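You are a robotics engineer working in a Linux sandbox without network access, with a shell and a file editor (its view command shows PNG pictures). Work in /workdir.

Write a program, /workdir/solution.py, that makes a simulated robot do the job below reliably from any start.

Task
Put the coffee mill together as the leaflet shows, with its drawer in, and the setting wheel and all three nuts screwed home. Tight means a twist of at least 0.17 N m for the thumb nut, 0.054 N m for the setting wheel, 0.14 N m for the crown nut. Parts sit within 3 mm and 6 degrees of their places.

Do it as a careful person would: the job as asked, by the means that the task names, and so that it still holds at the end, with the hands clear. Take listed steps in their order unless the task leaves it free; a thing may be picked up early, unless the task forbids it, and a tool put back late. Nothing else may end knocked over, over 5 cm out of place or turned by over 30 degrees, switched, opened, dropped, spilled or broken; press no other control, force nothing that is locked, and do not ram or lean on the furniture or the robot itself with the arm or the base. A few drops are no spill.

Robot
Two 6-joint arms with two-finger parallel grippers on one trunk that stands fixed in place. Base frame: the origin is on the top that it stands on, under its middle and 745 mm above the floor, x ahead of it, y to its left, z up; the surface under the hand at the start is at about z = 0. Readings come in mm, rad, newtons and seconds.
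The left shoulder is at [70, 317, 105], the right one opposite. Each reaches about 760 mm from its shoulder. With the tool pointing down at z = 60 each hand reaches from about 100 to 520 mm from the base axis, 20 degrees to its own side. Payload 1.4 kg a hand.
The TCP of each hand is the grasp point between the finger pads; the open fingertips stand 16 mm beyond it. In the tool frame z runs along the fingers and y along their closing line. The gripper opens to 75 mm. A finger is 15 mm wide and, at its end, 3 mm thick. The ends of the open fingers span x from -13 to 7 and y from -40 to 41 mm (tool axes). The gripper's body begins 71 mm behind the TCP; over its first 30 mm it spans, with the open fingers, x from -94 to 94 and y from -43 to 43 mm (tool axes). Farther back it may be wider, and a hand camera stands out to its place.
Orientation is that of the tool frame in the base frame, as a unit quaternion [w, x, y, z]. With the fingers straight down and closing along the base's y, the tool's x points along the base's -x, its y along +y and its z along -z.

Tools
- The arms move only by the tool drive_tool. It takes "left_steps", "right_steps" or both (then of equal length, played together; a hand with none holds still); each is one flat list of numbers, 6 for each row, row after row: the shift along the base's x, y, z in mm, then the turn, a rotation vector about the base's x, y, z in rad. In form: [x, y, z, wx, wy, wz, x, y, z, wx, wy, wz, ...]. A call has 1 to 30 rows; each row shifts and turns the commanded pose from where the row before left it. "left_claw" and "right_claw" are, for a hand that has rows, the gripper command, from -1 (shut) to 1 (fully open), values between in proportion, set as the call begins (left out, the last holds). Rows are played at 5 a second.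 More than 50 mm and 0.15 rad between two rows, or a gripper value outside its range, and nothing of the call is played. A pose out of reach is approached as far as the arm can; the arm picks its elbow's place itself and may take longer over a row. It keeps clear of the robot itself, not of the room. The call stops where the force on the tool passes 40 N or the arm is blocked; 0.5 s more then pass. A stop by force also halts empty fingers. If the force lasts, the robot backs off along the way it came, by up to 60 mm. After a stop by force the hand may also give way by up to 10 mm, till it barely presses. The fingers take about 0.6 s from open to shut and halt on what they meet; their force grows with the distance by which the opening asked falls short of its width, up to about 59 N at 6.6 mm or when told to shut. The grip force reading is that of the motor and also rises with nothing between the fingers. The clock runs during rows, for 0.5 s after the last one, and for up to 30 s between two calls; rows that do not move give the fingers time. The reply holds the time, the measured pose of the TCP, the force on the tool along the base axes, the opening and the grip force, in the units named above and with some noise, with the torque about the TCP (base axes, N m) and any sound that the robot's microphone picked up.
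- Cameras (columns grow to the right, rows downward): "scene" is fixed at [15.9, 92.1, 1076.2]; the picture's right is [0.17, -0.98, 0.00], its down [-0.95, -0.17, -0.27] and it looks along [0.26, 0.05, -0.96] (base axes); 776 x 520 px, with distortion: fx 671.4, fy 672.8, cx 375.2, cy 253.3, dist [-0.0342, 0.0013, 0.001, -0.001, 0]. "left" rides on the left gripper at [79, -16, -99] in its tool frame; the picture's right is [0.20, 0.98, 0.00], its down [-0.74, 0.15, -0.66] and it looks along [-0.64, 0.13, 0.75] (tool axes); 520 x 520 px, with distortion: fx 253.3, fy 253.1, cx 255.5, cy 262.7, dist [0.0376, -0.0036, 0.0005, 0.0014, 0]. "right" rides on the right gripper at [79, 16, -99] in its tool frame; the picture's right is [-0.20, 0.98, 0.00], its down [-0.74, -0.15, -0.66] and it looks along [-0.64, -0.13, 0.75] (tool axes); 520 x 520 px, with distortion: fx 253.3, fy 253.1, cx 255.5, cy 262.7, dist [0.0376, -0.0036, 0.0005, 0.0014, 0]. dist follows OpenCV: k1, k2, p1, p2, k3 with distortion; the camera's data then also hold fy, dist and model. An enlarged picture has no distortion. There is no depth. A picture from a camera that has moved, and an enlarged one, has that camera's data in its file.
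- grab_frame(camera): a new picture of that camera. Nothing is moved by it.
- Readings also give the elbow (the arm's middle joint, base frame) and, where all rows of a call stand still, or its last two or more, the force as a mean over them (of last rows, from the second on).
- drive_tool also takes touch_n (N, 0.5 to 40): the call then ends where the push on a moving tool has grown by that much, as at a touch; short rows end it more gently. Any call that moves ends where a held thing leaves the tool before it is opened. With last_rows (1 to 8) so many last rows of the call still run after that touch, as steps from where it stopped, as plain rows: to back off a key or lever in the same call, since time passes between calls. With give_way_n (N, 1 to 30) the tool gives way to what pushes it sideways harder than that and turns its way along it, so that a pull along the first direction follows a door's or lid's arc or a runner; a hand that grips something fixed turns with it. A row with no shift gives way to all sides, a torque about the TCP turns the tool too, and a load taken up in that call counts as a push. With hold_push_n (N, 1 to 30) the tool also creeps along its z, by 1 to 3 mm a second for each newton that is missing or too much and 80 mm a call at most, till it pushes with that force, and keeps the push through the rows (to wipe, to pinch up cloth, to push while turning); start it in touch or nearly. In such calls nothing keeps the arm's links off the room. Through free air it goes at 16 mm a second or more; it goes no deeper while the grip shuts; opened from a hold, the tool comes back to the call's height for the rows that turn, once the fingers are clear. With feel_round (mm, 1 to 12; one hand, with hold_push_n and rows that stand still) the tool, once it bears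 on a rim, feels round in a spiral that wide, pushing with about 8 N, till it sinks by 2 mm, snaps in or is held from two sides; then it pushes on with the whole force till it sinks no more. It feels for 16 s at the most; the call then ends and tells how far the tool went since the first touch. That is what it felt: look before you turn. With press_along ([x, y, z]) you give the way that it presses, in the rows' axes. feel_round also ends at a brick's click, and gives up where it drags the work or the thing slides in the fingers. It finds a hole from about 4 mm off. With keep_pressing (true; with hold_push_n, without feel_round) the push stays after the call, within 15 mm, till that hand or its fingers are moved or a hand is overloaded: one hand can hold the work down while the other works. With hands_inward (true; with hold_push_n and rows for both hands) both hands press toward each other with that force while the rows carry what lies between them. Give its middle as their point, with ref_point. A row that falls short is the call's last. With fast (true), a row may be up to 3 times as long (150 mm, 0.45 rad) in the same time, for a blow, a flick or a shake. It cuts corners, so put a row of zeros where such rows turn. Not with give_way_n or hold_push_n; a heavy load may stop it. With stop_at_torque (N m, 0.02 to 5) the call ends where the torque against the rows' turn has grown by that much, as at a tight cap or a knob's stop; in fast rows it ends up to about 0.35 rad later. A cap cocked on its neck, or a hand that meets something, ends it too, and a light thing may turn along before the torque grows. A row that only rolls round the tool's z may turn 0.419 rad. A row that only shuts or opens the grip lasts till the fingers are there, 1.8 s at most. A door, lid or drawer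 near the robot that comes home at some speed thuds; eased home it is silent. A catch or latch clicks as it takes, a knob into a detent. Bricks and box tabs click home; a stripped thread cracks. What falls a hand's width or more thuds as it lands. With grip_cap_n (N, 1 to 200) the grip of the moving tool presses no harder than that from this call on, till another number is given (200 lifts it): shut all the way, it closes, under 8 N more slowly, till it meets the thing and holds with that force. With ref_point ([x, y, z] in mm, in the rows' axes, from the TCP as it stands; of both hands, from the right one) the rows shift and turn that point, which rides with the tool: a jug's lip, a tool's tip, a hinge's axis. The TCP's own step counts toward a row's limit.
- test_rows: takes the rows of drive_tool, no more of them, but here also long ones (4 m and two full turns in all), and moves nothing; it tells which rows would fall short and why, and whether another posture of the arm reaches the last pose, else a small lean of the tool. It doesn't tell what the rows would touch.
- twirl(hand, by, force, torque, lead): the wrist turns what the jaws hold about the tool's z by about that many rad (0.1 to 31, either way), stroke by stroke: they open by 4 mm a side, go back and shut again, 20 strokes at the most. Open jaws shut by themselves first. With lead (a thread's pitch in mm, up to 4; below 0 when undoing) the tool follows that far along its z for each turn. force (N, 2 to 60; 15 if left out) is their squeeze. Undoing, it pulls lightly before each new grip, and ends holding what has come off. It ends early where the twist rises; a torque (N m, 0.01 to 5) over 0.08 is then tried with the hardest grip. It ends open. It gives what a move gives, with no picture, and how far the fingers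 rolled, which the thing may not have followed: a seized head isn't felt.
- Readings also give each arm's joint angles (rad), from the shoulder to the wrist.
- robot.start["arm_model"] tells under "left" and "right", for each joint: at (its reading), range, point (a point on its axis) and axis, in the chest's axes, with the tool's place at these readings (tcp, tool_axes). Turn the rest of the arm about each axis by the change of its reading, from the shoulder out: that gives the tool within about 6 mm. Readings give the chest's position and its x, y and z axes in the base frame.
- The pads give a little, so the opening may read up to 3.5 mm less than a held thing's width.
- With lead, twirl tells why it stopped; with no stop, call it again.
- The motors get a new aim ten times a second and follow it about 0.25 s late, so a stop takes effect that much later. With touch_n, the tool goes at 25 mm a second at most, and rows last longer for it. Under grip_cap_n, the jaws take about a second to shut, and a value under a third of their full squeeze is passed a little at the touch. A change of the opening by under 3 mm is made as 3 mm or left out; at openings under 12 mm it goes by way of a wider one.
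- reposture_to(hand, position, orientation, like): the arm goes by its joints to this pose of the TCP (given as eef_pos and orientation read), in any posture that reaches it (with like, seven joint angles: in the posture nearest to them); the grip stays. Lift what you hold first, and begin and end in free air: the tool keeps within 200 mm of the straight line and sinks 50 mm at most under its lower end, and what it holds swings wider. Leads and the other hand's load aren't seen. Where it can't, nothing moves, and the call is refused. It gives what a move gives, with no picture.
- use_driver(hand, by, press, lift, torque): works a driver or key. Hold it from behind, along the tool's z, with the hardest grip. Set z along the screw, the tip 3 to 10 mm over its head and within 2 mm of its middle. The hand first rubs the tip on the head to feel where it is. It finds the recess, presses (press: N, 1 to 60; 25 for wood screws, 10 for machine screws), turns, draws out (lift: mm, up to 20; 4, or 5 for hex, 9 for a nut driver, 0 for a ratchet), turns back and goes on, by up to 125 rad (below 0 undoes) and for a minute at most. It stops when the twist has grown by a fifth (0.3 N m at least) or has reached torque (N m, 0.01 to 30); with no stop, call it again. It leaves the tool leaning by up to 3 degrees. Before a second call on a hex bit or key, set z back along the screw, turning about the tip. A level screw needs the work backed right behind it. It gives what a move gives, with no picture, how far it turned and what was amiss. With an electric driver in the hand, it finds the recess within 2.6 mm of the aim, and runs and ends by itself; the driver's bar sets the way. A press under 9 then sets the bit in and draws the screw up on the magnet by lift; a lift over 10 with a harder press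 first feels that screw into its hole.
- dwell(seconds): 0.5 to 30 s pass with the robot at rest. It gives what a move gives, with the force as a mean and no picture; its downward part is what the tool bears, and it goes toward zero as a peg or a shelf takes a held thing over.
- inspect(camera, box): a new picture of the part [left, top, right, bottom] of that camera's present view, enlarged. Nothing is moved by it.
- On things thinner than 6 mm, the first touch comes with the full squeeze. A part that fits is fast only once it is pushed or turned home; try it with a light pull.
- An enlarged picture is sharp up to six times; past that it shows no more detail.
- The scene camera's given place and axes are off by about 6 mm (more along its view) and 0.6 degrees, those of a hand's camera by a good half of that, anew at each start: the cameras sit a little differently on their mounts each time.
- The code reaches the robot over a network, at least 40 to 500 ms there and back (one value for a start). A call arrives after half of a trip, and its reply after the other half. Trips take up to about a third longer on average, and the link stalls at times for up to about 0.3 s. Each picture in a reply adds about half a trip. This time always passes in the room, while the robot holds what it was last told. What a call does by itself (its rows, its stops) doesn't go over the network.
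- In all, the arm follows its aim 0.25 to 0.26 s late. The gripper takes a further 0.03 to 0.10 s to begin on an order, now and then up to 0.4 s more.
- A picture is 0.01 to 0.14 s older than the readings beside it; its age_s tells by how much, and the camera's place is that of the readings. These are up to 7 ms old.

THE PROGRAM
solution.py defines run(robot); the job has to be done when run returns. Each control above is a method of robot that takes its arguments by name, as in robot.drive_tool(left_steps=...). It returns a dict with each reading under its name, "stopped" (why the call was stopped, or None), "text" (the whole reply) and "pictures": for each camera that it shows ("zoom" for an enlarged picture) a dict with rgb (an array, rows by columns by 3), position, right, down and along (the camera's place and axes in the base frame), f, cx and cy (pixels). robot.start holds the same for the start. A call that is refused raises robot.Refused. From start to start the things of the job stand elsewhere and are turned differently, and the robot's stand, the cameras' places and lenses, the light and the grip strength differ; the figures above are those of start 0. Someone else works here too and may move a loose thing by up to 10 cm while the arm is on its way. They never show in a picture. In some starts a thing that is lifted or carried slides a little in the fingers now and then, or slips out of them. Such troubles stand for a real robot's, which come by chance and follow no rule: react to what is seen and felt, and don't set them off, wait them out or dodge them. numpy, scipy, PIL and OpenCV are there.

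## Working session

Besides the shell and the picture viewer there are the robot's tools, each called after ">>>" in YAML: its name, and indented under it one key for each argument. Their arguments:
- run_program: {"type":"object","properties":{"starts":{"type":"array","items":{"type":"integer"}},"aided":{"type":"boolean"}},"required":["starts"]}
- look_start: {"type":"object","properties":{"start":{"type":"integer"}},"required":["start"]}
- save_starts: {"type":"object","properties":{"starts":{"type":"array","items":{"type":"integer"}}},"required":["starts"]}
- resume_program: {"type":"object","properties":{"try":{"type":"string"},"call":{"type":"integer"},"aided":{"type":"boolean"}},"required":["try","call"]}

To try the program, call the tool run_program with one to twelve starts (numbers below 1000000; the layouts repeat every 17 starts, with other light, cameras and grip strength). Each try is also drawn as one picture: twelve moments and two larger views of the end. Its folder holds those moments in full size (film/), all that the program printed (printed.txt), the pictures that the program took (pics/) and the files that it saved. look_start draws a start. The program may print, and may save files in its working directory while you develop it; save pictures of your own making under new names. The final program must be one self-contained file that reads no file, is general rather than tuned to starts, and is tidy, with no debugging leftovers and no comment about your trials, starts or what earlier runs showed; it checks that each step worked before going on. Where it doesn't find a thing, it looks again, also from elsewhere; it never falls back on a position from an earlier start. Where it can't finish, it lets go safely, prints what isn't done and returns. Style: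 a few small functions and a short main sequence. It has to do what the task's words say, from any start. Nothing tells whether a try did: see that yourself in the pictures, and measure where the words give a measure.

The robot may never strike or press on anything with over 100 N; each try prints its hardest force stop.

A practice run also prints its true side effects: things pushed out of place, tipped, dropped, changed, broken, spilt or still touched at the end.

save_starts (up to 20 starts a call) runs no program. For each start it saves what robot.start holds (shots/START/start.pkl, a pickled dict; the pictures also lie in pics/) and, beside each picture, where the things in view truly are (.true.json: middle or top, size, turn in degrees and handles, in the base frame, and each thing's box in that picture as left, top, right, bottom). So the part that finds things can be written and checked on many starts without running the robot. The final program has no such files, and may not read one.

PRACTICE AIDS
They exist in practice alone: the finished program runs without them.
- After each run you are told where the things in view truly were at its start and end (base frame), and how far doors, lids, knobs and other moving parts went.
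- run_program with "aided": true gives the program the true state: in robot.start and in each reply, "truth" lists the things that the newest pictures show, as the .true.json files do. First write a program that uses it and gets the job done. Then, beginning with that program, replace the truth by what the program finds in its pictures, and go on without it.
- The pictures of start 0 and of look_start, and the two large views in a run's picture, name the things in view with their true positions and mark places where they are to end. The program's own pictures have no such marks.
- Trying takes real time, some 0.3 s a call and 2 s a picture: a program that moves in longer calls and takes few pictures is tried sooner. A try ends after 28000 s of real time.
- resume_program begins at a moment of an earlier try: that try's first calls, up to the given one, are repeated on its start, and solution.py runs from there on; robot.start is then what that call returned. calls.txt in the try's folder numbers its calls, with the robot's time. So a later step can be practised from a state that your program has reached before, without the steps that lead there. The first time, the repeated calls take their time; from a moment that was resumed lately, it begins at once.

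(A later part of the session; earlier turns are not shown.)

```bash
cd /workdir && cat src/g_work.py | head -360
```

```text
class Workshop:
    """The robot and what it knows of the things on the table."""

    def __init__(self, robot):
        self.link = Link(robot)
        self.arms = [Arm(self.link, side) for side in ("left", "right")]
        self.cameras = {arm: Camera(self.link, arm.side, arm) for arm in self.arms}
        self.scene = Camera(self.link, "scene")
        self.box, self.parts = Part("box", "box"), parts_in_order()
        self.crank = self.parts[-2]
        self.boards = [Part("board", "board"), Part("board", "board")]
        self.fixtures = [TRUNK]
        self.holder = self.load = self.hold = None

    def mill(self, *but):
        return sum((part.mesh.moved(part.place) for part in self.parts if part.place is not None and part not in but),
                   self.box.mesh)

    def mesh_of(self, part):
        return self.mill() if part is self.box else part.mesh

    def hands(self):
        return [mesh for arm in self.arms for mesh in arm.meshes()]

    def things(self, *but):
        """The meshes of the mill and the loose parts where they stand, but for some."""
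        meshes = [part.mesh.moved(part.pose) for part in self.parts if part.pose is not None and part not in but]
        return meshes + ([] if self.box in but else [self.mill(*but).moved(self.box.pose)])

    def others(self, *but):
        return self.hands() + self.things(*but)

    def relief(self, margin, *but):
        return Relief([*self.fixtures, *self.things(*but), *[board.mesh.moved(board.pose) for board in self.boards]], margin)

    def other(self, arm):
        return self.arms[arm is self.arms[0]]

    def is_clear(self, arm, waypoints):
        """Whether an arm keeps clear of the other one and of the trunk."""
        body = self.other(arm).skeleton(self.other(arm).joints())
        balls = np.vstack([arm.skeleton(joints) for joints in waypoints])
        return norm(balls[:, None] - body).min() > 135 and norm(balls[:, :2]).min() > 100

    def move(self, arm, pose, part=None, way=DOWN, **options):
        """Takes a hand to a pose, with a part if it holds one. The other hand makes room."""
        load = apply(inv(self.hold), part.mesh.points) if part else np.zeros((0, 3))
        waypoints = arm.route(pose, self.relief(21, part), load, way)
        if not self.is_clear(arm, waypoints):
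            self.withdraw(self.other(arm))
        arm.travel(waypoints, **options)

    def withdraw(self, arm, bearing=30):
        """Takes a hand to its own side."""
        stand = at(*arm.foot, 0, np.sign(arm.foot[1]) * bearing) @ pointing(240, 0, 175, 0, 20)
        if arm is self.holder:
            arm.travel(arm.route(stand, self.relief(21, self.load), apply(inv(self.hold), self.load.mesh.points)))
        else:
            arm.travel(arm.route(stand, self.relief(21)), opening=FULL_OPENING)

    def calibrate(self):
        calibration = self.calibration = Calibration([*self.cameras.values(), self.scene], [self.box, *self.boards])
        for arm, camera in self.cameras.items():
            near, far = sorted(self.boards, key=lambda board: arm.distance(board.pose))
            stations = [(near, 0, 12, 185), (near, 55, 12, 160), (near, -55, 22, 160), (near, 0, 0, 130),
                        (self.box, 0, 12, 190), (self.box, 60, 20, 185), (self.box, -60, 15, 175), (self.box, 0, 45, 200),
                        (far, 0, 20, 150), (far, 40, 5, 120)]
            for number, (thing, spin, lean, height) in enumerate(stations):
                bearing = arm.bearing(thing.pose)
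                ahead = height * np.tan(np.radians(min(lean, 30) + 25)) * 0.6
                goal = at(*thing.pose[:2, 3], height, bearing + spin) @ pointing(-ahead, 0, 0, 0, lean)
                while (arm.solve(goal, margin=0.08) is None or not 150 < arm.distance(goal) < 450
                       or self.relief(20).depth(apply(goal, hand_points(62))) > -15):
                    goal[:2, 3] += 0.05 * (apply(at(*arm.foot, 0, bearing), [240, 0, 0])[:2] - goal[:2, 3])
                    goal[2, 3] += 0.05 * (165 - goal[2, 3])
                    goal = goal @ pitch(-0.3)
                self.move(arm, goal, opening=(62, 30)[number == 1])
                if number < 2:
                    view = camera.look(apply(arm.pose(), [[0, -42, 25], [0, 42, 25], [0, 0, -25]]))
                    mesh, pose = fingers(arm.opening()), arm.pose()
                    found = fit([view], [Guess(mesh, slide(view, mesh, pose, 7), [5, 5, 5, 1, 1, 1])], [PALM.moved(pose)],
                                (16, 8, 4, 3))
                    calibration.add(camera, view, None, found)
                view = camera.look(apply(thing.pose, thing.mesh.points), 35)
                others = self.others(thing)
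                guess = Guess(thing.mesh, slide(view, thing.mesh, thing.pose, 50, others), [15, 15, 15, 5, 5, 5])
                found = fit([view], [guess], others, (18, 10, 5, 3, 3))
                if found.support > 0.55:
                    calibration.add(camera, view, thing, found)
            self.withdraw(arm, 85)

    def sight(self, arm, part, reach=20):
        """Looks at a thing that stands about where it is thought to be."""
        for reach, yaws in ((reach, [0]), (40, range(-40, 41, 4) if part.grip.symmetry > 15 else [0])):
            view = self.cameras[arm].look(apply(part.pose, self.mesh_of(part).points), reach + 5)
            if part is self.box and self.crank.place is not None:
                self.follow_crank(view)
            mesh, others = self.mesh_of(part), self.others(part)
            guess = Guess(mesh, slide(view, mesh, part.pose, reach, others, np.eye(4), yaws), [5, 5, 1.5, 0.2, 0.2, 6])
            if fit([view], [guess], others, (12, 6, 4, 3)).support > 0.5:
                part.pose = upright(guess.pose)
                return
        raise Trouble(f"the {part.name} isn't where it was")

    def follow_crank(self, view):
        """Finds how the crank is turned on the mill."""
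        mesh, others = self.crank.mesh, self.others(self.crank)
        for yaws in ([0], range(0, 360, 4)):
            start = slide(view, mesh, self.box.pose @ self.crank.place, 3, others, np.eye(4), yaws)
            guess = fit([view], [Guess(mesh, start, [1.5, 1.5, 1, 0.5, 0.5, 5])], others, (12, 6, 4, 3))
            if guess.support > 0.55:
                self.crank.place = at(*self.crank.place[:3, 3], yaw_of(inv(self.box.pose) @ guess.pose))
                return True
        return False

    def watch(self, arm, target):
        """Takes a hand to where its camera sees a point of the mill from another side than the working hand's."""
        camera, worker = self.cameras[arm], self.other(arm)
        target, relief = apply(self.box.pose, target), self.relief(40)
        across = unit(target - self.cameras[worker].pose()[:3, 3])
        outline, now, low = hand_points(FULL_OPENING), arm.pose(), self.relief(21)

        def cost(stand):
            eye = stand @ camera.given
            ray = target - eye[:3, 3]
            heading, aside = np.degrees(np.arctan2(ray[1], ray[0])), np.degrees(np.arccos(unit(ray) @ eye[:3, 2]))
            return (80 * abs(unit(ray) @ across) + 0.1 * norm(ray) + 5 * max(aside - 28, 0)
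                    + 3 * max(28 - abs(wrap(heading - yaw_of(self.box.pose), 180)), 0)
                    + 0.1 * arm.spin(stand) + min(0.3 * norm((stand - now)[:3, 3]), 12))

        def is_free(stand):
            points = apply(stand, outline)
            return (relief.depth(points) < -15 and norm(points[:, :2] - target[:2]).min() > 130
                    and arm.solve(stand) is not None and self.is_clear(arm, arm.route(stand, low)))

        stands = [now] + [at(*arm.foot, 0, bearing) @ pointing(reach, 0, 190, spin, lean) for bearing in range(-70, 71, 10)
                          for reach in range(220, 421, 50) for spin in range(-90, 91, 15) for lean in (30, 45)]
        stand = next(filter(is_free, sorted(stands, key=cost)))
        if stand is not now:
            self.move(arm, stand, opening=FULL_OPENING)
        self.sight(arm, self.box)
        self.skew = np.eye(4)

    def holds(self, arm, part, pose, relief):
        """The ways in which an arm can take a part that lies at a pose, the best first."""
        grip = part.grip
        outline = hand_points(abs(grip.width) + 16)
        for lean in grip.leans:
            holds = [grip.hold(heading, lean) for heading in grip.headings]
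            for hold in sorted(holds, key=lambda hold: arm.spin(pose @ hold)):
                if (arm.spin(pose @ hold) < 95 and relief.depth(apply(pose @ hold, outline)) < 2
                        and arm.reaches(pose @ hold, at(z=45) @ pose @ hold)):
                    yield hold

    def places(self, arm, part, hold):
        """The part's places in the box's frame that the arm reaches with a hold, the best first."""
        places = [part.home @ at(yaw=yaw) for yaw in range(0, 360, part.grip.symmetry)]
        if part.kind in ("ring", "hopper"):
            places = [part.home @ at(yaw=yaw - heading_of(hold)) for yaw in ((0, 180), (75, 105, 255, 285))[part.kind == "hopper"]
                      if abs(wrap(yaw - heading_of(hold), 90)) < 1]
        for place in sorted(places, key=lambda place: arm.spin(self.box.pose @ place @ at(yaw=-40 * bool(part.thread)) @ hold)):
            if arm.reaches(self.box.pose @ place @ hold, self.box.pose @ at(z=10) @ part.over(place) @ hold):
                yield place

    def take(self, arm, part, hold, above=45):
        """Grips a part and lifts it; hold is the tool's pose in the part's frame."""
        width = part.grip.width
        self.move(arm, at(z=above) @ part.pose @ hold, opening=min(width + 16, FULL_OPENING) if width > 0 else 12)
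        self.sight(arm, part)
        arm.aim(at(z=above - 10) @ part.pose @ hold, tolerance=2)
        self.sight(arm, part, 5)
        arm.follow(arm.backed_off(arm.path(at(z=above - 12) @ part.pose @ hold)[0])
                   + arm.path(*[at(z=z) @ part.pose @ hold for z in np.linspace(above - 12, 0, 4)[1:]]))
        if gap(part.pose @ hold, arm.pose())[2] > 1:
            arm.glide(part.pose @ hold)
        if abs(arm.grip(0 if width > 0 else 8 - width) - abs(width) + 1.5) > 3:
            raise Trouble(f"the fingers missed the {part.name}")
        carried = inv(arm.pose()) @ part.pose
        self.holder, self.load, self.hold = arm, part, inv(at(0, -apply(carried, part.grip.point)[1]) @ carried)
        arm.shift(z=30)
        self.check_hold(arm, part)

    def release(self, arm, part):
        width = part.grip.width
        arm.grip(min(width + 10, FULL_OPENING) if width > 0 else 22)
        self.holder = None

    def set_down(self, arm, part, spot):
        self.move(arm, at(z=12) @ spot @ self.hold, part)
        self.check_hold(arm, part)
        arm.glide(spot @ self.hold, stride=6)
        part.pose = spot
        self.release(arm, part)
        arm.rise(50)

    def is_held(self, arm, part):
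        return abs(arm.opening() - abs(part.grip.width) + 1.5) < 4

    def held(self, arm, part, pose=None):
        if not self.is_held(arm, part):
            raise Trouble(f"the {part.name} has slipped")
        pose = arm.pose() @ inv(self.hold) if pose is None else pose
        return Guess(part.mesh, pose, [1.5, 0.7, 1.5, 1, 3, 2], arm.pose()[:3, :3])

    def check_hold(self, arm, part):
        pose, others = arm.pose() @ inv(self.hold), self.others(part)
        view = self.cameras[arm].look(apply(pose, part.mesh.points), 10)
        guess = max((fit([view], [self.held(arm, part, start)], others, (14, 7, 4, 3))
                     for start in (pose, slide(view, part.mesh, pose, 8, others))), key=lambda guess: guess.support)
        self.hold, part.pose = inv(guess.pose) @ arm.pose(), guess.pose
        return guess

    def both_look(self, arm, points, load, reach):
        """Takes a picture of some points with either hand, and lines both up on the mill, the working hand and its load."""
        watcher = self.other(arm)
        own = self.cameras[arm].look(points, least=100)
        side = self.cameras[watcher].look(apply(inv(self.skew), points), least=110)
        side.pose = self.skew @ side.pose
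        hand, mill = sum(load, arm.meshes()[0]), self.mill()
        moved = slide(side, mill, self.box.pose, reach, [hand, *self.hands()]) @ inv(self.box.pose)
        self.box.pose = moved @ self.box.pose
        stand, shifts = mill.moved(self.box.pose), np.mgrid[-6:7, -6:7, -5:6].reshape(3, -1).T * reach / 6
        score = (own.match(*own.contour(stand, [hand, *self.hands()], 9), shifts, 3)
                 + side.match(*side.contour(hand, [stand, *watcher.meshes()], 9), -shifts, 3))
        shift = at(*shifts[score.argmax()])
        self.box.pose, side.pose = shift @ self.box.pose, shift @ side.pose
        return own, side

    def fit_mill(self, arm, views, part, guess, *loose):
        """Fits a part, the mill and some loose parts of it to both hands' views. Returns the part's pose on the mill."""
        box = Guess(self.mill(part, *loose), self.box.pose, [1.5, 1.5, 1, 0.3, 0.3, 1.5])
        box.first = upright(box.pose)
        mates = [Guess(mate.mesh, self.box.pose @ mate.place, [0.5, 0.5, 1, 0.5, 0.5, 5]) for mate in loose]
        fit(views, [guess, box, *mates], self.others(part, self.box), (12, 6, 4, 3))
        self.skew, self.box.pose = views[1].pose @ inv(self.cameras[self.other(arm)].pose()), box.pose
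        for mate, found in zip(loose, mates):
            mate.settle(inv(box.pose) @ found.pose)
        return inv(box.pose) @ guess.pose

    def compare(self, arm, part, around=None):
        """Looks at the held part and the mill with both hands, closely where points of the mill are given.

        Returns the part's pose in the box's frame.
        """
        held = self.held(arm, part)
        load = part.mesh.moved(held.pose)
        points = np.vstack([load.points, apply(self.box.pose, self.mill().points if around is None else around)])
        views = self.both_look(arm, points, [load], 9 if around is None else 4)
        seen = self.fit_mill(arm, views, part, held, *([part.mate] if part.mate and around is not None else []))
        self.hold, part.pose = inv(held.pose) @ arm.pose(), held.pose
        return seen

    def centred(self, part, place, height):
        """A place, moved to a height and onto the axis of the part's mate."""
        place = at(z=height - place[2, 3]) @ place
        if part.mate and height > part.entries[-1] - 1.5:
            place[:2, 3] = apply(part.mate.place, [0, 0, height - part.mate.place[2, 3]])[:2]
        return place

    def steer(self, arm, part, place, around, way=DOWN, tolerance=0.8):
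        """Brings the held part to a place in the box's frame; it is to go on a way from there."""
        for attempt in range(4):
            seen = self.compare(arm, part, around if attempt else None)
            place = self.centred(part, place, place[2, 3])
            if part.grip.symmetry == 15:
                place = at(*place[:3, 3], yaw_of(seen))
            miss = gap(place, seen)
            if attempt and norm(np.cross(miss[:3], way)) < tolerance and abs(miss[:3] @ way) < 3.5 and norm(miss[3:]) < 0.02:
                return seen
            arm.aim(self.box.pose @ place @ self.hold, self.box.pose[:3, :3] @ way, tolerance - 0.1, inv(self.hold))
        return self.compare(arm, part, around)

    def present(self, arm, part, place):
        """Brings the held part over its place, in line with it."""
        over = part.over(place)
        goal = self.box.pose @ over @ self.hold
        outline = np.vstack([apply(goal, hand_points(arm.opening())), apply(self.box.pose @ over, part.mesh.points)])
        above = max(self.relief(10, part).depth(outline) + 12, 8)
        self.move(arm, arm.forward(arm.raised(arm.solve(goal, margin=-0.2), above))[0], part)
        self.watch(self.other(arm), over[:3, 3])
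        if above > 20:
            self.compare(arm, part)
            arm.glide(self.box.pose @ at(z=above - 8) @ over @ self.hold)
            arm.glide(self.box.pose @ at(z=6) @ over @ self.hold)
        around = apply(over, part.mesh.points * [1, 1, 0] - [0, 0, 20])
        return self.steer(arm, part, over, around), around

    def peck(self, arm, spot):
        """Lifts the held part off what it has caught on and sets it down on a spot, a few times or till it sinks in."""
        for _ in range(3):
            held = arm.pose() @ inv(self.hold)
            if held[2, 3] < spot[2, 3] - 1.2:
                break
            tool = nudge(held, 0.6 * gap(held, spot) * [1, 1, 0, 1, 1, 1]) @ self.hold
            lifted, down = arm.path(at(z=13) @ tool, tool)
            arm.follow([lifted, *arm.backed_off(lifted), down], stride=7)

    def lower(self, arm, part, place, seen, around):
        """Lowers the held part to its place, and seeks the way where it catches."""
        end, aimed, stalls = place[2, 3] + part.grip.drop, seen[2, 3], 0
        while (height := seen[2, 3]) > end + 1.5:
            if stalls > 8:
                raise Trouble(f"the {part.name} doesn't go down")
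            ledge = max((entry for entry in part.entries if entry < height + 1.2), default=-99)
            miss = gap(seen, self.centred(part, place, height)) * [1, 1, 0, 1, 1, part.grip.symmetry > 15]
            if height - aimed > 3 and (stalls or height < ledge + 1.2):
                self.peck(arm, self.box.pose @ nudge(seen, miss))
            else:
                bottom = max(end - 2, height - 20, ledge - 5 if height < ledge + 7 else ledge + 3) - stalls
                arm.glide(self.box.pose @ at(z=bottom - aimed) @ nudge(seen, 0.5 * miss) @ self.hold, stride=10)
                aimed = bottom
            seen = self.compare(arm, part, around)
            stalls = stalls + 1 if seen[2, 3] > height - 1 else 0
        return seen

    def examine(self, arm, part):
        """Looks where a part sits on the mill. Returns how far that is from its home, or None if it isn't seen."""
        points = apply(self.box.pose @ part.place, np.vstack([part.mesh.points, part.mesh.points - [0, 0, 20]]))
        views = self.both_look(arm, points, [], 6)
        guess = Guess(part.mesh, self.box.pose @ part.place, [1.5, 1.5, 2, 3, 3, 3])
        seen = self.fit_mill(arm, views, part, guess)
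        if guess.support > 0.4:
            part.settle(seen)
            return gap(part.home, seen)

    def put_on(self, arm, part, place):
        seen, around = self.present(arm, part, place)
        seen = self.lower(arm, part, place, seen, around)
        if part.thread:
            part.settle(seen)
        else:
            self.release(arm, part)
            part.place = at(*place[:3, 3], yaw_of(seen))
            arm.rise(45)
        part.pose = self.holder = None

    def slide_in(self, arm, drawer):
        inward = self.box.pose[:3, :3] @ [0, 1, 0]
        self.take(arm, drawer, next(self.holds(arm, drawer, drawer.pose, self.relief(6, drawer))))
        self.move(arm, self.box.pose @ drawer.over(drawer.home) @ self.hold, drawer, way=inward)
        self.watch(self.other(arm), [0, -90, 40])
        self.steer(arm, drawer, drawer.over(drawer.home), block(-66, 66, -85, 0, 0, 62).points, (0, 1, 0))
        start = arm.pose()
        for depth, sink in ((20, 0), (60, 1), (100, 2), (114, 2)):
            arm.glide(at(*inward * depth) @ at(z=-sink) @ start, stride=12)
            seen = self.compare(arm, drawer, self.box.mesh.points)
        self.release(arm, drawer)
        drawer.place, drawer.pose = seen, None
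        arm.shift(*inward * -15 + [0, 0, 40])

    def grip_at(self, arm, part, spin):
        """The tool's pose on a threaded part on the mill, turned by so much from the way that the arm points."""
        axis = self.box.pose @ part.place
        return at(*axis[:3, 3], arm.bearing(axis)) @ part.grip.hold(spin, 20)

    def sweep(self, arm, part):
        """The least and the most spin with which an arm can grip a threaded part."""
        spins = [spin for spin in np.arange(-75, 76, 7.5) if arm.reaches(self.grip_at(arm, part, spin))]
```

```bash
cd /workdir && sed -n 360,650p src/g_work.py; cat src/h_main.py; cat solution.py
```

```text
        spins = [spin for spin in np.arange(-75, 76, 7.5) if arm.reaches(self.grip_at(arm, part, spin))]
        if len(spins) < 6:
            raise Trouble(f"the {arm.side} hand can't turn the {part.name}")
        return spins[0], spins[-1]

    def room(self, arm, part):
        """How far the hand can still turn a part clockwise."""
        return wrap(heading_of(arm.pose()) - arm.bearing(self.box.pose @ part.place)) - self.sweep(arm, part)[0]

    def arc(self, arm, part, start, angles, push=0):
        """The waypoints that turn a gripped part clockwise by the angles, from a pose of the tool."""
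        centre = (self.box.pose @ part.place)[:3, 3]
        centre += start[:3, 1] * ((start[:3, 3] - centre) @ start[:3, 1])
        return arm.path(*[at(*centre, -angle) @ at(*-centre) @ at(z=-push) @ start for angle in angles])

    def regrip(self, arm, part, spin=90):
        """Takes a new grip on a threaded part, at the start of a stroke if no spin is given."""
        if arm.opening() < part.grip.width + 5:
            arm.grip(part.grip.width + 16)
        self.sight(arm, self.box, 6)
        spin = np.clip(spin, *self.sweep(arm, part))
        swing = wrap(heading_of(arm.pose()) - heading_of(self.grip_at(arm, part, spin)))
        if abs(swing) > 10:
            arm.follow(self.arc(arm, part, arm.pose(), np.linspace(0, swing, 12)[1:]))
            self.sight(arm, self.box, 6)
        hold = self.grip_at(arm, part, spin)
        for _ in range(3):
            if norm(gap(arm.pose(), hold)[:3]) > 2:
                arm.glide(hold)
        if abs(arm.grip(0) - part.grip.width + 1.5) > 3:
            raise Trouble(f"the fingers missed the {part.name}")

    def wind(self, arm, part):
        """Turns the gripped part by a stroke. Returns if it resisted; if not, the hand has gone back open."""
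        start, angles = arm.pose(), np.arange(0, max(self.room(arm, part), 0) + 4, 7.5)
        stopped = arm.follow(self.arc(arm, part, start, angles, part.thread.push), stop_at_torque=0.25)
        part.place = at(z=part.thread.lead * wrap(heading_of(arm.pose()) - heading_of(start)) / 360) @ part.place
        if not stopped:
            back = self.arc(arm, part, start, [*angles[::-3], 0])
            if part.thread.push:
                arm.follow(back[:1], onward=True)
            arm.follow(back, onward=True, fast=True, opening=part.grip.width + 16)
        return bool(stopped)

    def tighten(self, arm, part):
        """Presses on the gripped part and turns it on in small steps. Returns if the twist came up and stayed."""
        thread, start, room = part.thread, arm.pose(), self.room(arm, part)
        arm.aimed, angle, push, twists = arm.joints(), 0, 0, [0] * thread.steps
        while angle < room and np.mean(twists[-thread.steps:]) < thread.twist:
            while thread.press and push < 70 and (lack := thread.press - arm.reading("force")[2]) > 0:
                push += np.clip(lack, 2, 12)
                if arm.follow(self.arc(arm, part, start, [angle], push), stride=5, onward=True):
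                    return False
            angle += thread.step
            if arm.follow(self.arc(arm, part, start, angle - np.array([2, 1, 0]) * thread.step / 3, push), onward=True):
                return False
            twists.append(min(arm.reading("wrist_torque")[2], 1.5 * thread.twist))
            if angle > 4 * thread.step and np.mean(twists[-3:]) < thread.twist / 2:
                break
        arm.follow(self.arc(arm, part, start, [angle - thread.step / 2]), stride=10, onward=True)
        return np.mean(twists[-thread.steps:]) >= thread.twist

    def screw_home(self, arm, part):
        """Screws a gripped part home stroke by stroke, and lets go."""
        home = part.home[2, 3]
        for stroke in range(40):
            if part.place[2, 3] < home - 0.4 or self.wind(arm, part):
                if self.tighten(arm, part):
                    self.release(arm, part)
                    return arm.rise(30)
                part.place[2, 3] = max(part.place[2, 3], home - 0.2)
            elif stroke % 6 == 5:
                reckoned = part.place[2, 3]
                self.examine(arm, part)
                if part.place[2, 3] < reckoned + 1.5:
                    part.place[2, 3] = reckoned
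            self.regrip(arm, part)
        raise Trouble(f"the {part.name} doesn't get tight")

    def line_up_crank(self, arm, crown):
        """Turns the crank, by the tight crown nut, till its knob is at the box's right."""
        for _ in range(6):
            self.sight(self.other(arm), self.box, 6)
            self.sight(arm, self.box, 6)
            yaw = yaw_of(self.crank.place)
            if abs(yaw) < 2.5:
                return
            yaw = np.clip(yaw, -110, 110)
            self.regrip(arm, crown, yaw / 2)
            arm.follow(self.arc(arm, crown, arm.pose(), np.linspace(0, yaw, 8)))
            self.release(arm, crown)
        raise Trouble("the crank isn't in line")

    def set_square(self, arm):
        """Pinches the spindle's square, which turns its flats in line with the box's sides."""
        hold = min((self.box.pose @ SQUARE.hold(heading, 20) for heading in SQUARE.headings), key=arm.spin)
        self.move(arm, at(z=25) @ hold, opening=25)
        hold = inv(self.box.pose) @ hold
        for yaw in (0, 30, 0, -30):
            self.sight(arm, self.box, 6)
            arm.aim(self.box.pose @ at(yaw=yaw) @ hold, tolerance=2)
            surplus = arm.grip(0) - SQUARE.width + 1
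            if abs(surplus) < 0.8 and yaw:
                arm.glide(self.box.pose @ hold)
            arm.grip(25)
            if abs(surplus) < 0.8:
                arm.shift(z=25)
                return
            hold = at(z=2 * np.sign(surplus)) @ hold
        raise Trouble("the spindle's square can't be turned in line")

    def plan(self, arm, part, pose, relief):
        """A hold and a place with which an arm can take a part from a pose to the mill, or None."""
        return next(((hold, place) for hold in self.holds(arm, part, pose, relief)
                     for place in self.places(arm, part, hold)), None)

    def pass_on(self, part, giver, taker):
        """Puts a part on a free spot of the table that both arms reach."""
        relief, wide = self.relief(6, part), self.relief(24, part)
        spots = [at(x, y, 0, yaw) for x in range(120, 400, 15) for y in range(-150, 151, 15) for yaw in range(0, 360, 30)]
        for hold in self.holds(giver, part, part.pose, relief):
            for spot in sorted(spots, key=lambda spot: max(arm.distance(spot) for arm in self.arms) + giver.spin(spot @ hold)):
                if (not wide.under(apply(spot, part.mesh.points)).any() and giver.reaches(spot @ hold)
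                        and relief.depth(apply(spot @ hold, hand_points(abs(part.grip.width) + 16))) < 2
                        and self.plan(taker, part, spot, relief)):
                    self.take(giver, part, hold)
                    return self.set_down(giver, part, spot)
        raise Trouble(f"there is no room to pass on the {part.name}")

    def fetch(self, part):
        """Takes up a part. Returns the arm that holds it and the place that it is to go to."""
        if self.holder:
            self.check_hold(self.holder, part)
            return self.holder, next(self.places(self.holder, part, self.hold), part.home)
        near, far = sorted(self.arms, key=lambda arm: arm.distance(self.box.pose))
        for arm in (near, far) if not part.thread else (near,):
            if plan := self.plan(arm, part, part.pose, self.relief(6, part)):
                break
        else:
            self.pass_on(part, far, near)
            arm, plan = near, self.plan(near, part, part.pose, self.relief(6, part))
        self.take(arm, part, plan[0])
        return arm, plan[1]

    def box_holds(self, stand, relief):
        """The arms and holds with which the box can be slid to a stand."""
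        poses = [nudge(self.box.pose, gap(self.box.pose, stand) * share) for share in np.linspace(1, 0, 7)]
        foot = np.mgrid[-72:73:12, -87:70:12, 0:1].reshape(3, -1).T
        if any(relief.under(apply(pose, foot)).any() for pose in poses[:-2]):
            return
        for lean in self.box.grip.leans:
            for arm in sorted(self.arms, key=lambda arm: arm.distance(stand)):
                for heading in self.box.grip.headings:
                    hold = self.box.grip.hold(heading, lean)
                    if arm.reaches(*[pose @ hold for pose in poses[::2]]):
                        yield arm, hold

    def move_box(self, cost, suits):
        """Brings the box to a cheap stand that suits, in up to three slides."""
        stands = [at(x, y, 0, yaw) for x in range(170, 340, 15) for y in range(-180, 181, 15) for yaw in range(0, 360, 10)]
        costs, relief = np.array([cost(stand) for stand in stands]), self.relief(12, self.box)
        for _ in range(3):
            now = cost(self.box.pose) if suits(self.box.pose) else np.inf
            ways = np.array([norm(stand[:2, 3] - self.box.pose[:2, 3]) + abs(wrap(yaw_of(stand) - yaw_of(self.box.pose)))
                             for stand in stands])
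            better = (stands[k] for k in np.argsort(costs + 0.15 * ways) if costs[k] < now - 40)
            way = next(((stand, *way) for stand in better if suits(stand) for way in self.box_holds(stand, relief)), None)
            if way is None:
                break
            self.slide_box(*way)

    def slide_box(self, stand, arm, hold):
        """Slides the box with the fingers spread in its hole."""
        self.withdraw(self.other(arm))
        self.move(arm, arm.forward(arm.raised(arm.solve(self.box.pose @ hold), 95))[0], opening=10)
        self.sight(arm, self.box)
        joints = arm.path(self.box.pose @ hold)[0]
        arm.follow(arm.backed_off(arm.raised(joints, 80)) + [arm.raised(joints, 50), arm.raised(joints, 25), joints], stride=25)
        arm.grip(36)
        step = gap(self.box.pose, stand) * [1, 1, 0, 0, 0, 1]
        hold = inv(self.box.pose) @ arm.pose()
        arm.follow(arm.path(*[nudge(self.box.pose, step * k / 8) @ hold for k in range(1, 9)]), stride=20)
        self.box.pose = arm.pose() @ inv(hold)
        self.box.pose = at(*self.box.pose[:2, 3], 0, yaw_of(self.box.pose))
        arm.grip(10)
        arm.rise(100)
        self.sight(arm, self.box)

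    def make_way(self, arm, drawer):
        """Stands the box where an arm can slide the drawer in."""
        hold, relief = drawer.grip.hold(90, 25), self.relief(15, self.box, drawer)
        ends = [drawer.over(drawer.home) @ hold, drawer.home @ hold]
        outline = np.vstack([apply(ends[0], hand_points(35)), apply(drawer.over(drawer.home), drawer.mesh.points)])

        def cost(stand):
            return sum(3 * max(arm.spin(stand @ end) - 55, 0) + 2 * max(abs(arm.distance(stand @ end) - 310) - 90, 0)
                       for end in ends)

        self.move_box(cost, lambda stand: relief.depth(apply(stand, outline)) < -2 and arm.reaches(*[stand @ end for end in ends]))

    def draw_near(self):
        """Stands the box where one arm can work over it with upright fingers, and the other one reaches it."""
        def cost(stand):
            near, far = sorted(self.arms, key=lambda arm: arm.distance(stand))
            slant = wrap(yaw_of(stand) - near.bearing(stand))
            return (4 * max(abs(near.distance(stand) - 255) - 15, 0) + 0.5 * far.distance(stand)
                    + 2 * min(abs(slant + 35), abs(slant - 45), 60)
                    + 2 * max(abs(wrap(yaw_of(stand) - far.bearing(stand), 180)) - 50, 0))

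        self.move_box(cost, lambda stand: norm(stand[:2, 3]) > 235)

    def nearest(self):
        return min(self.arms, key=lambda arm: arm.distance(self.box.pose))

    def park(self):
        for arm in self.arms:
            self.withdraw(arm, 95)

    def attach(self, part):
        """Takes a part from where it is to its place, and checks that it is there."""
        arm = self.nearest()
        if part.kind == "drawer":
            arm = min(self.arms, key=lambda arm: arm.distance(part.pose))
            self.make_way(arm, part)
            self.slide_in(arm, part)
        elif part.place is None:
            if part.kind == "seat":
                self.draw_near()
            if part is self.crank and not self.holder:
                self.set_square(arm)
            arm, place = self.fetch(part)
            self.put_on(arm, part, place)
        else:
            self.move(arm, at(z=25) @ self.grip_at(arm, part, 0), opening=part.grip.width + 16)
            self.watch(self.other(arm), part.place[:3, 3])
            self.regrip(arm, part)
        if part.thread:
            self.screw_home(arm, part)
        miss = self.examine(arm, part)
        if miss is None or norm(miss[:3]) > 2.7 or norm(miss[3:5]) > 0.08:
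            raise Trouble(f"the {part.name} doesn't sit right")
        if part.kind == "crown":
            self.line_up_crank(arm, part)

    def mount(self, part):
        for attempt in range(4):
            try:
                if attempt:
                    self.recover(part)
                return self.attach(part)
            except Trouble as trouble:
                print(f"Trouble with the {part.name}: {trouble}.")
        raise Trouble(f"the {part.name} couldn't be put on")

    def recover(self, part):
        """Frees the hands, and looks for the mill and for a part anew."""
        if self.holder and not self.is_held(self.holder, part):
            self.holder = None
        for arm in self.arms:
            if arm is not self.holder and arm.reading("grip_force") > 10:
                arm.grip(arm.opening() + 12)
            arm.rise(40)
        self.park()
        self.find(self.box)
        if part.place is None and not self.holder:
            self.find(part)

    def find_leaflet(self, view):
        """The leaflet's stand, from the near edge of the largest white patch."""
        pixels = np.moveaxis(np.mgrid[:view.size[1], :view.size[0]][::-1], 0, -1)
        whiteness = view.rgb.min(2) * (view.on_plane(pixels, 0)[..., 0] > 330)
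        paper = cv2.morphologyEx(np.uint8(whiteness > 0.55 * np.percentile(whiteness, 99)), cv2.MORPH_CLOSE, np.ones((5, 5)))
        patch = max(cv2.findContours(paper, cv2.RETR_EXTERNAL, cv2.CHAIN_APPROX_SIMPLE)[0], key=cv2.contourArea)
        corners = view.on_plane(cv2.approxPolyDP(cv2.convexHull(patch), 4, True)[:, 0], 0)
        sides = [side for side in np.stack([corners, np.roll(corners, 1, 0)], 1) if abs(side[0, 1] - side[1, 1]) > 150]
        if not sides:
            raise Trouble("the leaflet isn't seen")
        right, left = sorted(min(sides, key=lambda side: side[:, 0].sum()), key=lambda corner: corner[1])
        stand = solid(*[outline(0.4 * z, 250, 0, norm(left - right), z, 0) for z in (0, 20, 45, 80, 120, 170, 220, 280)])
        return stand.moved(at(*right, np.degrees(np.arctan2(right[0] - left[0], left[1] - right[1]))))

    def tiles(self, camera, count=3):
        """Enlarged pictures that cover a camera's view."""
        size = np.array(camera.picture["rgb"].shape[1::-1])
        half = size * 0.6 / count
        return [camera.enlarge(half + (size - 2 * half) * place / (count - 1), half) for place in np.mgrid[:count, :count].reshape(2, -1).T]


def run(robot):
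    shop = Workshop(robot)
    todo = list(shop.parts)
    try:
        shop.survey()
        while todo:
            shop.mount(todo[0])
            todo.pop(0)
        shop.park()
    except Trouble as trouble:
        print(f"Stopped: {trouble}. Not done: {', '.join(part.name for part in todo)}.")
import os; os.environ['OPENBLAS_NUM_THREADS']='1'
import sys; sys.path.insert(0,'/workdir/dev')
from harness import *
cv2.setNumThreads(1)
def run(robot):
    instrument()
    try: lib.run(start(robot))
    except SystemExit: pass
```

```bash
cd /workdir && cat src/a_geometry.py src/b_models.py src/f_parts.py
```

```text
"""Assembles the coffee mill in the order of its leaflet.

The arms' readings are a few degrees off, so everything is placed by sight: models of the parts are fitted to the
edges in the pictures, and the held part is steered until it lies over its place. Lengths are in mm.
"""
from collections import namedtuple

import cv2
import numpy as np
from scipy.linalg import block_diag
from scipy.spatial.transform import Rotation


# ---------------------------------------------------------------- poses

def turn(vector):
    """The pose that turns by a rotation vector (rad)."""
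    pose = np.eye(4)
    pose[:3, :3] = cv2.Rodrigues(np.asarray(vector, float))[0]
    return pose


def at(x=0, y=0, z=0, yaw=0):
    """An upright pose; yaw in degrees."""
    pose = turn([0, 0, np.radians(yaw)])
    pose[:3, 3] = x, y, z
    return pose


def pitch(degrees):
    return turn([0, np.radians(degrees), 0])


def roll(degrees):
    return turn([np.radians(degrees), 0, 0])


def frame(axes, origin):
    pose = at(*origin)
    pose[:3, :3] = Rotation.from_matrix(np.transpose(axes)).as_matrix()
    return pose


def pointing(x, y, z, heading=0, lean=0):
    """A tool pose with the fingers down, their tips leaning out along the heading."""
    return at(x, y, z, heading) @ pitch(180 - lean)


def inv(pose):
    return np.linalg.inv(pose)


def apply(pose, points):
    return np.asarray(points, float) @ pose[:3, :3].T + pose[:3, 3]


def nudge(pose, step):
    """Shifts a pose by step[:3] and turns it about its own origin by step[3:], both in the outer axes."""
    moved = turn(step[3:]) @ pose
    moved[:3, 3] = pose[:3, 3] + step[:3]
    return moved


def gap(start, end):
    """The step that nudges one pose onto another."""
    return np.r_[end[:3, 3] - start[:3, 3], Rotation.from_matrix(end[:3, :3] @ start[:3, :3].T).as_rotvec()]


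def twist_at(axes, origin, point):
    """How a nudge along and about the axes at an origin shows as a nudge at another point."""
    return np.block([[axes, np.cross(axes.T, point - origin).T], [np.zeros((3, 3)), axes]])


def yaw_of(pose):
    return np.degrees(np.arctan2(pose[1, 0] - pose[0, 1], pose[0, 0] + pose[1, 1]))


def upright(pose):
    return at(*pose[:3, 3], yaw_of(pose))


def heading_of(tool):
    return yaw_of(tool @ pitch(180))


def tilt_of(pose):
    return np.degrees(np.arccos(np.clip(pose[2, 2], -1, 1)))


def wrap(angle, period=360):
    return (angle + period / 2) % period - period / 2


def norm(vector):
    return np.linalg.norm(vector, axis=-1)


def unit(vector):
    return vector / norm(vector)[..., None]


# ---------------------------------------------------------------- meshes

class Mesh:
    """Quads and the edges between them; each edge is (vertex, vertex, quad, quad)."""

    def __init__(self, points, quads, edges):
        self.points, self.quads, self.edges = points, quads, edges
        corners = points[quads]
        normals = np.cross(corners[:, 2] - corners[:, 0], corners[:, 3] - corners[:, 1])
        self.normals = normals / (norm(normals)[:, None] + 1e-12)
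        self.sharp = (self.normals[edges[:, 2]] * self.normals[edges[:, 3]]).sum(1) < 0.8

    def __add__(self, other):
        shift = [len(self.points)] * 2 + [len(self.quads)] * 2
        return Mesh(np.vstack([self.points, other.points]), np.vstack([self.quads, other.quads + shift[0]]),
                    np.vstack([self.edges, other.edges + shift]))

    def moved(self, pose):
        return Mesh(apply(pose, self.points), self.quads, self.edges)


def loft(rings):
    """The skin over a sequence of counterclockwise rings of points."""
    rings = np.asarray(rings, float)
    index = np.arange(rings.shape[0] * rings.shape[1]).reshape(rings.shape[:2])
    after, before = np.roll(index, -1, 1), np.roll(index, 1, 1)
    quads = np.stack([index[:-1], after[:-1], after[1:], index[1:]], -1)
    around = np.stack([index[1:-1], after[1:-1], index[:-2], index[1:-1]], -1)
    along = np.stack([index[:-1], index[1:], before[:-1], index[:-1]], -1)
    return Mesh(rings.reshape(-1, 3), quads.reshape(-1, 4), np.vstack([around.reshape(-1, 4), along.reshape(-1, 4)]))


def lathe(*profile, x=0, y=0, sides=32):
    """A solid of revolution from (radius, z) pairs that run upward on its outside."""
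    angle = np.arange(sides) * 2 * np.pi / sides
    return loft([np.c_[x + r * np.cos(angle), y + r * np.sin(angle), np.full(sides, z)] for r, z in profile])


def outline(x0, x1, y0, y1, z, corner):
    """A rectangle with rounded corners as a ring of points."""
    centres = [(x1 - corner, y1 - corner), (x0 + corner, y1 - corner), (x0 + corner, y0 + corner),
               (x1 - corner, y0 + corner)]
    arc = np.radians([0, 22.5, 45, 67.5, 90] if corner else [45])
    return np.array([(x + corner * np.cos(a + k * np.pi / 2), y + corner * np.sin(a + k * np.pi / 2), z)
                     for k, (x, y) in enumerate(centres) for a in arc])


def solid(*rings):
    """A loft that is closed at both ends."""
    first, last = (np.zeros_like(ring, float) + np.mean(ring, 0) for ring in (rings[0], rings[-1]))
    return loft([first, *rings, last])


def block(x0, x1, y0, y1, z0, z1, corner=0, bevel=0):
    """A block with rounded upright edges and a bevel round its top."""
    rings = [outline(x0, x1, y0, y1, z, corner) for z in (z0, z1 - bevel)]
    if bevel:
        rings.append(outline(x0 + bevel, x1 - bevel, y0 + bevel, y1 - bevel, z1, corner))
    return solid(*rings)


def hole(radius, z, x=0, y=0, sides=24):
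    """The mouth of a hole in an upward face."""
    return lathe((radius + 0.05, z + 0.02), (radius, z + 0.02), (radius, z), x=x, y=y, sides=sides)


# ---------------------------------------------------------------- the parts, each with its origin on its axis, at its foot

def tube(inner, outer, height, sides=32):
    return lathe((inner, 0), (outer, 0), (outer, height), (inner, height), (inner, 0), (outer, 0), sides=sides)


def stud(x):
    return lathe((3, 61), (3, 62), (2.95, 136.5), (2, 137.5), (0, 137.5), x=x, sides=16)


MESHES = {
    "box": block(-72, 72, -85, 68, 0, 10, bevel=3) + block(-65.8, 65.8, -63.8, 63.8, 52, 62, 4)
    + block(-60.8, -41.5, -60, 60, 10, 52) + block(41.5, 60.8, -60, 60, 10, 52) + block(-41.5, 41.5, 50, 59, 10, 52)
    + hole(19, 62, sides=32) + stud(-50) + stud(50),
    "drawer": block(-45.8, 45.8, -5.8, 0, 0.3, 40.5) + block(-39.8, -36, 0, 98, 0, 35) + block(36, 39.8, 0, 98, 0, 35)
    + block(-37, 37, 97.5, 101.5, 0, 34.5) + block(-36, 36, 0, 97.5, 0, 3)
    + lathe((4, -1), (4, 0), (4, 6.5), (7.5, 7.5), (9, 16.5), (6, 20.4), (0, 20.4), sides=20).moved(
        at(0, -5.8, 21.5) @ roll(90)),
    "seat": block(-60.8, 60.8, -30.8, 30.8, 0, 5, 5.5) + lathe((30.5, 4), (30.5, 5), (30.5, 9), (28.3, 9), (26.3, 7), (26.3, 5), (0, 5))
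    + hole(3.75, 5, -50) + hole(3.75, 5, 50) + hole(4.5, 5) + hole(4.5, 5, 0, -12.5) + hole(4.5, 5, 0, 12.5),
    "ring": lathe((16.5, 0), (26, 0), (26, 19), (25, 20), (20.5, 20), (16.5, 0), (26, 0)),
    "spindle": lathe((0, 0), (14.6, 0), (7.7, 19), (5, 19), (5, 56.2), (4.8, 56.2), (4.8, 71.3), (5, 71.3), (5, 73.4),
                     (0, 73.4), sides=24)
    + block(-3.5, 3.5, -3.5, 3.5, 73.4, 82.7, bevel=1) + lathe((2.8, 82), (2.8, 91.8), (2, 93), (0, 93), sides=16),
    "hopper": lathe((26.6, 0), (30.2, 0), (30.2, 9), (41.5, 32), (38.2, 32), (26.6, 9), (21, 9), (21, 6), (26.6, 6),
                    (26.6, 0), (30.2, 0), sides=40),
    "pillar": tube(3.5, 7, 50.7, 24),
    "bridge": block(-60.8, 60.8, -9.8, 9.8, 0, 6, 4.4) + hole(3.7, 6, -50) + hole(3.7, 6, 50) + hole(5.6, 6),
    "nut": lathe((3.3, 0), (8, 0), (8, 3), (12.5, 3), (12.5, 12), (3.3, 12), (3.3, 0), (8, 0)),
    "washer": tube(5.5, 11, 4),
    "wheel": tube(5.4, 17, 10),
    "crank": block(-9.9, 9.9, -9.9, 9.9, 0, 8.8, 3.8) + block(9, 85, -5.5, 5.5, 0, 4.9) + block(-30, -9, -5.5, 5.5, 0, 4.9)
    + hole(5.6, 8.8, sides=4).moved(at(yaw=45)) + lathe((0, 0), (12, 0), (12, 11), (9, 14), (0, 14), x=-35.7)
    + lathe((7, 4), (7, 4.9), (12, 20), (12.1, 29.8), (7, 36), (0, 36), x=76.2, sides=24),
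    "crown": lathe((0, 0), (7.5, 0), (7.5, 3), (11, 3), (11, 12), (9.3, 12), (8.5, 14), (6.8, 15.6), (4, 16.7), (0, 17)),
    "board": block(-120, 120, -135, 135, 0, 8, bevel=1.5),
}

# Sections of a finger: z in the tool frame, its span along x, and its faces' distances from the opening.
FINGER = [(-55, -64.2, 9.3, 3.4, 22.8), (-40, -54.7, 9.2, 2.5, 16.9), (-22, -37.2, 9.1, 1.05, 9.4),
          (-8, -24.8, 8.2, 0.2, 5.2), (4, -13.7, 7.9, -0.45, 3.6), (14.5, -4.1, 7.3, -0.4, 1.7), (16, -2.4, 4.7, 0.1, 1.7)]
PALM = block(-90, 11, -60, 60, -78, -55) + lathe((0, -170), (30, -170), (30, -78), (0, -78), x=-44, sides=12)
TRUNK = lathe((0, 0), (50, 0), (50, 60), (30, 60), (30, 900), (0, 900), sides=12)


def fingers(opening):
    first, second = (solid(*[outline(back, front, *sorted(side * (opening / 2 + np.array(faces))), z, 0)
                             for z, back, front, *faces in FINGER]) for side in (1, -1))
    return first + second


def hand_points(opening):
    """Points on the side of the hand that faces the work: its fingers, its body and its camera."""
    body = [(x, y, -71) for x in range(-94, 40, 22) for y in (-44, -22, 0, 22, 44)]
    camera = [(x, y, z) for x, z in ((55, -80), (75, -75), (95, -88), (110, -110)) for y in (-35, -12, 12, 35)]
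    return np.vstack([fingers(opening).points, body, camera])


class Relief:
    """How high things stand on the table, each widened by a margin."""

    CELL, CELLS = 3, 640

    def __init__(self, meshes, margin):
        quads = np.vstack([mesh.points[mesh.quads] for mesh in meshes])
        heights = np.zeros((self.CELLS, self.CELLS), np.float32)
        for quad in quads[np.argsort(quads[..., 2].max(1))]:
            cv2.fillConvexPoly(heights, self.cells(quad), quad[:, 2].max())
        size = 2 * round(margin / self.CELL) + 1
        self.heights = cv2.dilate(heights, cv2.getStructuringElement(cv2.MORPH_ELLIPSE, (size, size)))

    def cells(self, points):
        return np.clip(np.rint(points[:, :2] / self.CELL + self.CELLS / 2), 0, self.CELLS - 1).astype(np.int32)

    def under(self, points):
        return self.heights[tuple(self.cells(points).T[::-1])]

    def depth(self, points):
        """How deep the deepest of the points lies in the things."""
        return (self.under(points) - points[:, 2]).max()


# ---------------------------------------------------------------- the job

class Grip:
    """How a kind of part is taken.

    point: where the fingertips take it; width: their opening there, below 0 where they are spread inside it;
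    headings: those the tool may have in the part's frame; symmetry: the turn after which the part looks the same;
    leans: those of the tool, the best first; drop: how far over its place it is let go.
    """

    def __init__(self, point, width, headings=range(0, 360, 15), symmetry=15, leans=(15, 20, 25), drop=1.0):
        self.point, self.width, self.headings, self.symmetry = point, width, headings, symmetry
        self.leans, self.drop = leans, drop

    def hold(self, heading, lean):
        """The tool's pose in the frame of the part."""
        x, y, z = self.point
        return pointing(x, y, z + 0.06 * lean, heading, lean) @ at(-1, 0, -12)


GRIPS = {"box": Grip((0, 0, 57), -30, (90, 270), 360, (0, 10, 20)),
         "drawer": Grip((0, -22, 19), 18, (90,), 360, (25,)),
         "seat": Grip((0, 0, 4.5), 62, (0, 180), 180, (10, 20), 6),
         "ring": Grip((0, 0, 11), 52, leans=(12, 18), drop=0.3),
         "spindle": Grip((0, 0, 46), 10),
         "hopper": Grip((0, 0, 8.5), -36, drop=3),
         "pillar": Grip((0, 0, 40), 14, drop=12),
         "bridge": Grip((0, 0, 3), 20, (0, 180), 180),
         "nut": Grip((0, 0, 6), 25, leans=(20, 25), drop=5.5),
         "washer": Grip((0, 0, 4), 22, drop=6),
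         "wheel": Grip((0, 0, 5.5), 34, leans=(20, 25), drop=5),
         "crank": Grip((0, 0, 5), 20, (0, 180), 360, (20, 25, 30)),
         "crown": Grip((0, 0, 6.5), 21, leans=(20, 25), drop=6)}
SQUARE = Grip((0, 0, 149.5), 7, (0, 90, 180, 270))

# lead: mm a turn. push: how far (mm) the hand leans on the part as it runs down, which keeps the spindle from turning
# along; press: the same in newtons for tightening. It is tight when it resists with a twist (N m) over some steps
# (degrees); the spindle or the box then slips.
Thread = namedtuple("Thread", "lead push press twist steps step")


class Part:
    """A thing on the table, at `pose`, or on the mill, at `place` in the box's frame.

    home: where it belongs there; entries: the heights at which it may catch on its way; mate: what it goes onto.
    """

    def __init__(self, name, kind, home=None, entries=(), mate=None, thread=None):
        self.name, self.kind, self.mesh, self.grip = name, kind, MESHES[kind], GRIPS.get(kind)
        self.home, self.entries, self.mate, self.thread = home, entries, mate, thread
        self.pose = self.place = None

    def settle(self, seen):
        """Takes note of where the part sits on the mill."""
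        x, y = (seen if self.kind in ("seat", "ring", "hopper", "bridge") else self.home)[:2, 3]
        self.place = seen if self.kind == "spindle" else at(x, y, (seen if self.thread else self.home)[2, 3], yaw_of(seen))

    def over(self, place):
        """Where the part is lined up before it goes to a place."""
        return at(0, -112, 3) @ place if self.kind == "drawer" else at(z=self.entries[0] + 5 - place[2, 3]) @ place


def parts_in_order():
    seat = Part("burr seat", "seat", at(z=62), [137.5, 122])
    ring = Part("burr ring", "ring", at(z=67), [71, 69], seat)
    spindle = Part("spindle", "spindle", at(z=69), [77], seat)
    return [Part("drawer", "drawer", at(0, -60, 10)), seat, ring, spindle,
            Part("hopper", "hopper", at(z=81), [87], ring),
            Part("first pillar", "pillar", at(-50, 0, 67), [137.5, 122]),
            Part("second pillar", "pillar", at(50, 0, 67), [137.5, 122]),
            Part("bridge", "bridge", at(z=117.7), [162, 151.5, 142.4, 137.5, 122], spindle),
            Part("first thumb nut", "nut", at(-50, 0, 123.7), [137.5], thread=Thread(1, 0, 0, 0.3, 2, 3)),
            Part("second thumb nut", "nut", at(50, 0, 123.7), [137.5], thread=Thread(1, 0, 0, 0.3, 2, 3)),
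            Part("thrust washer", "washer", at(z=123.7), [162, 151.5, 142.4], spindle),
            Part("setting wheel", "wheel", at(z=127.7), [162, 151.5, 142.4], spindle, Thread(1.5, 10, 24, 0.11, 3, 12)),
            Part("crank", "crank", at(z=142.4), [162, 151.5], spindle),
            Part("crown nut", "crown", at(z=151.4), [162], spindle, Thread(1, 10, 32, 0.19, 4, 10))]
```

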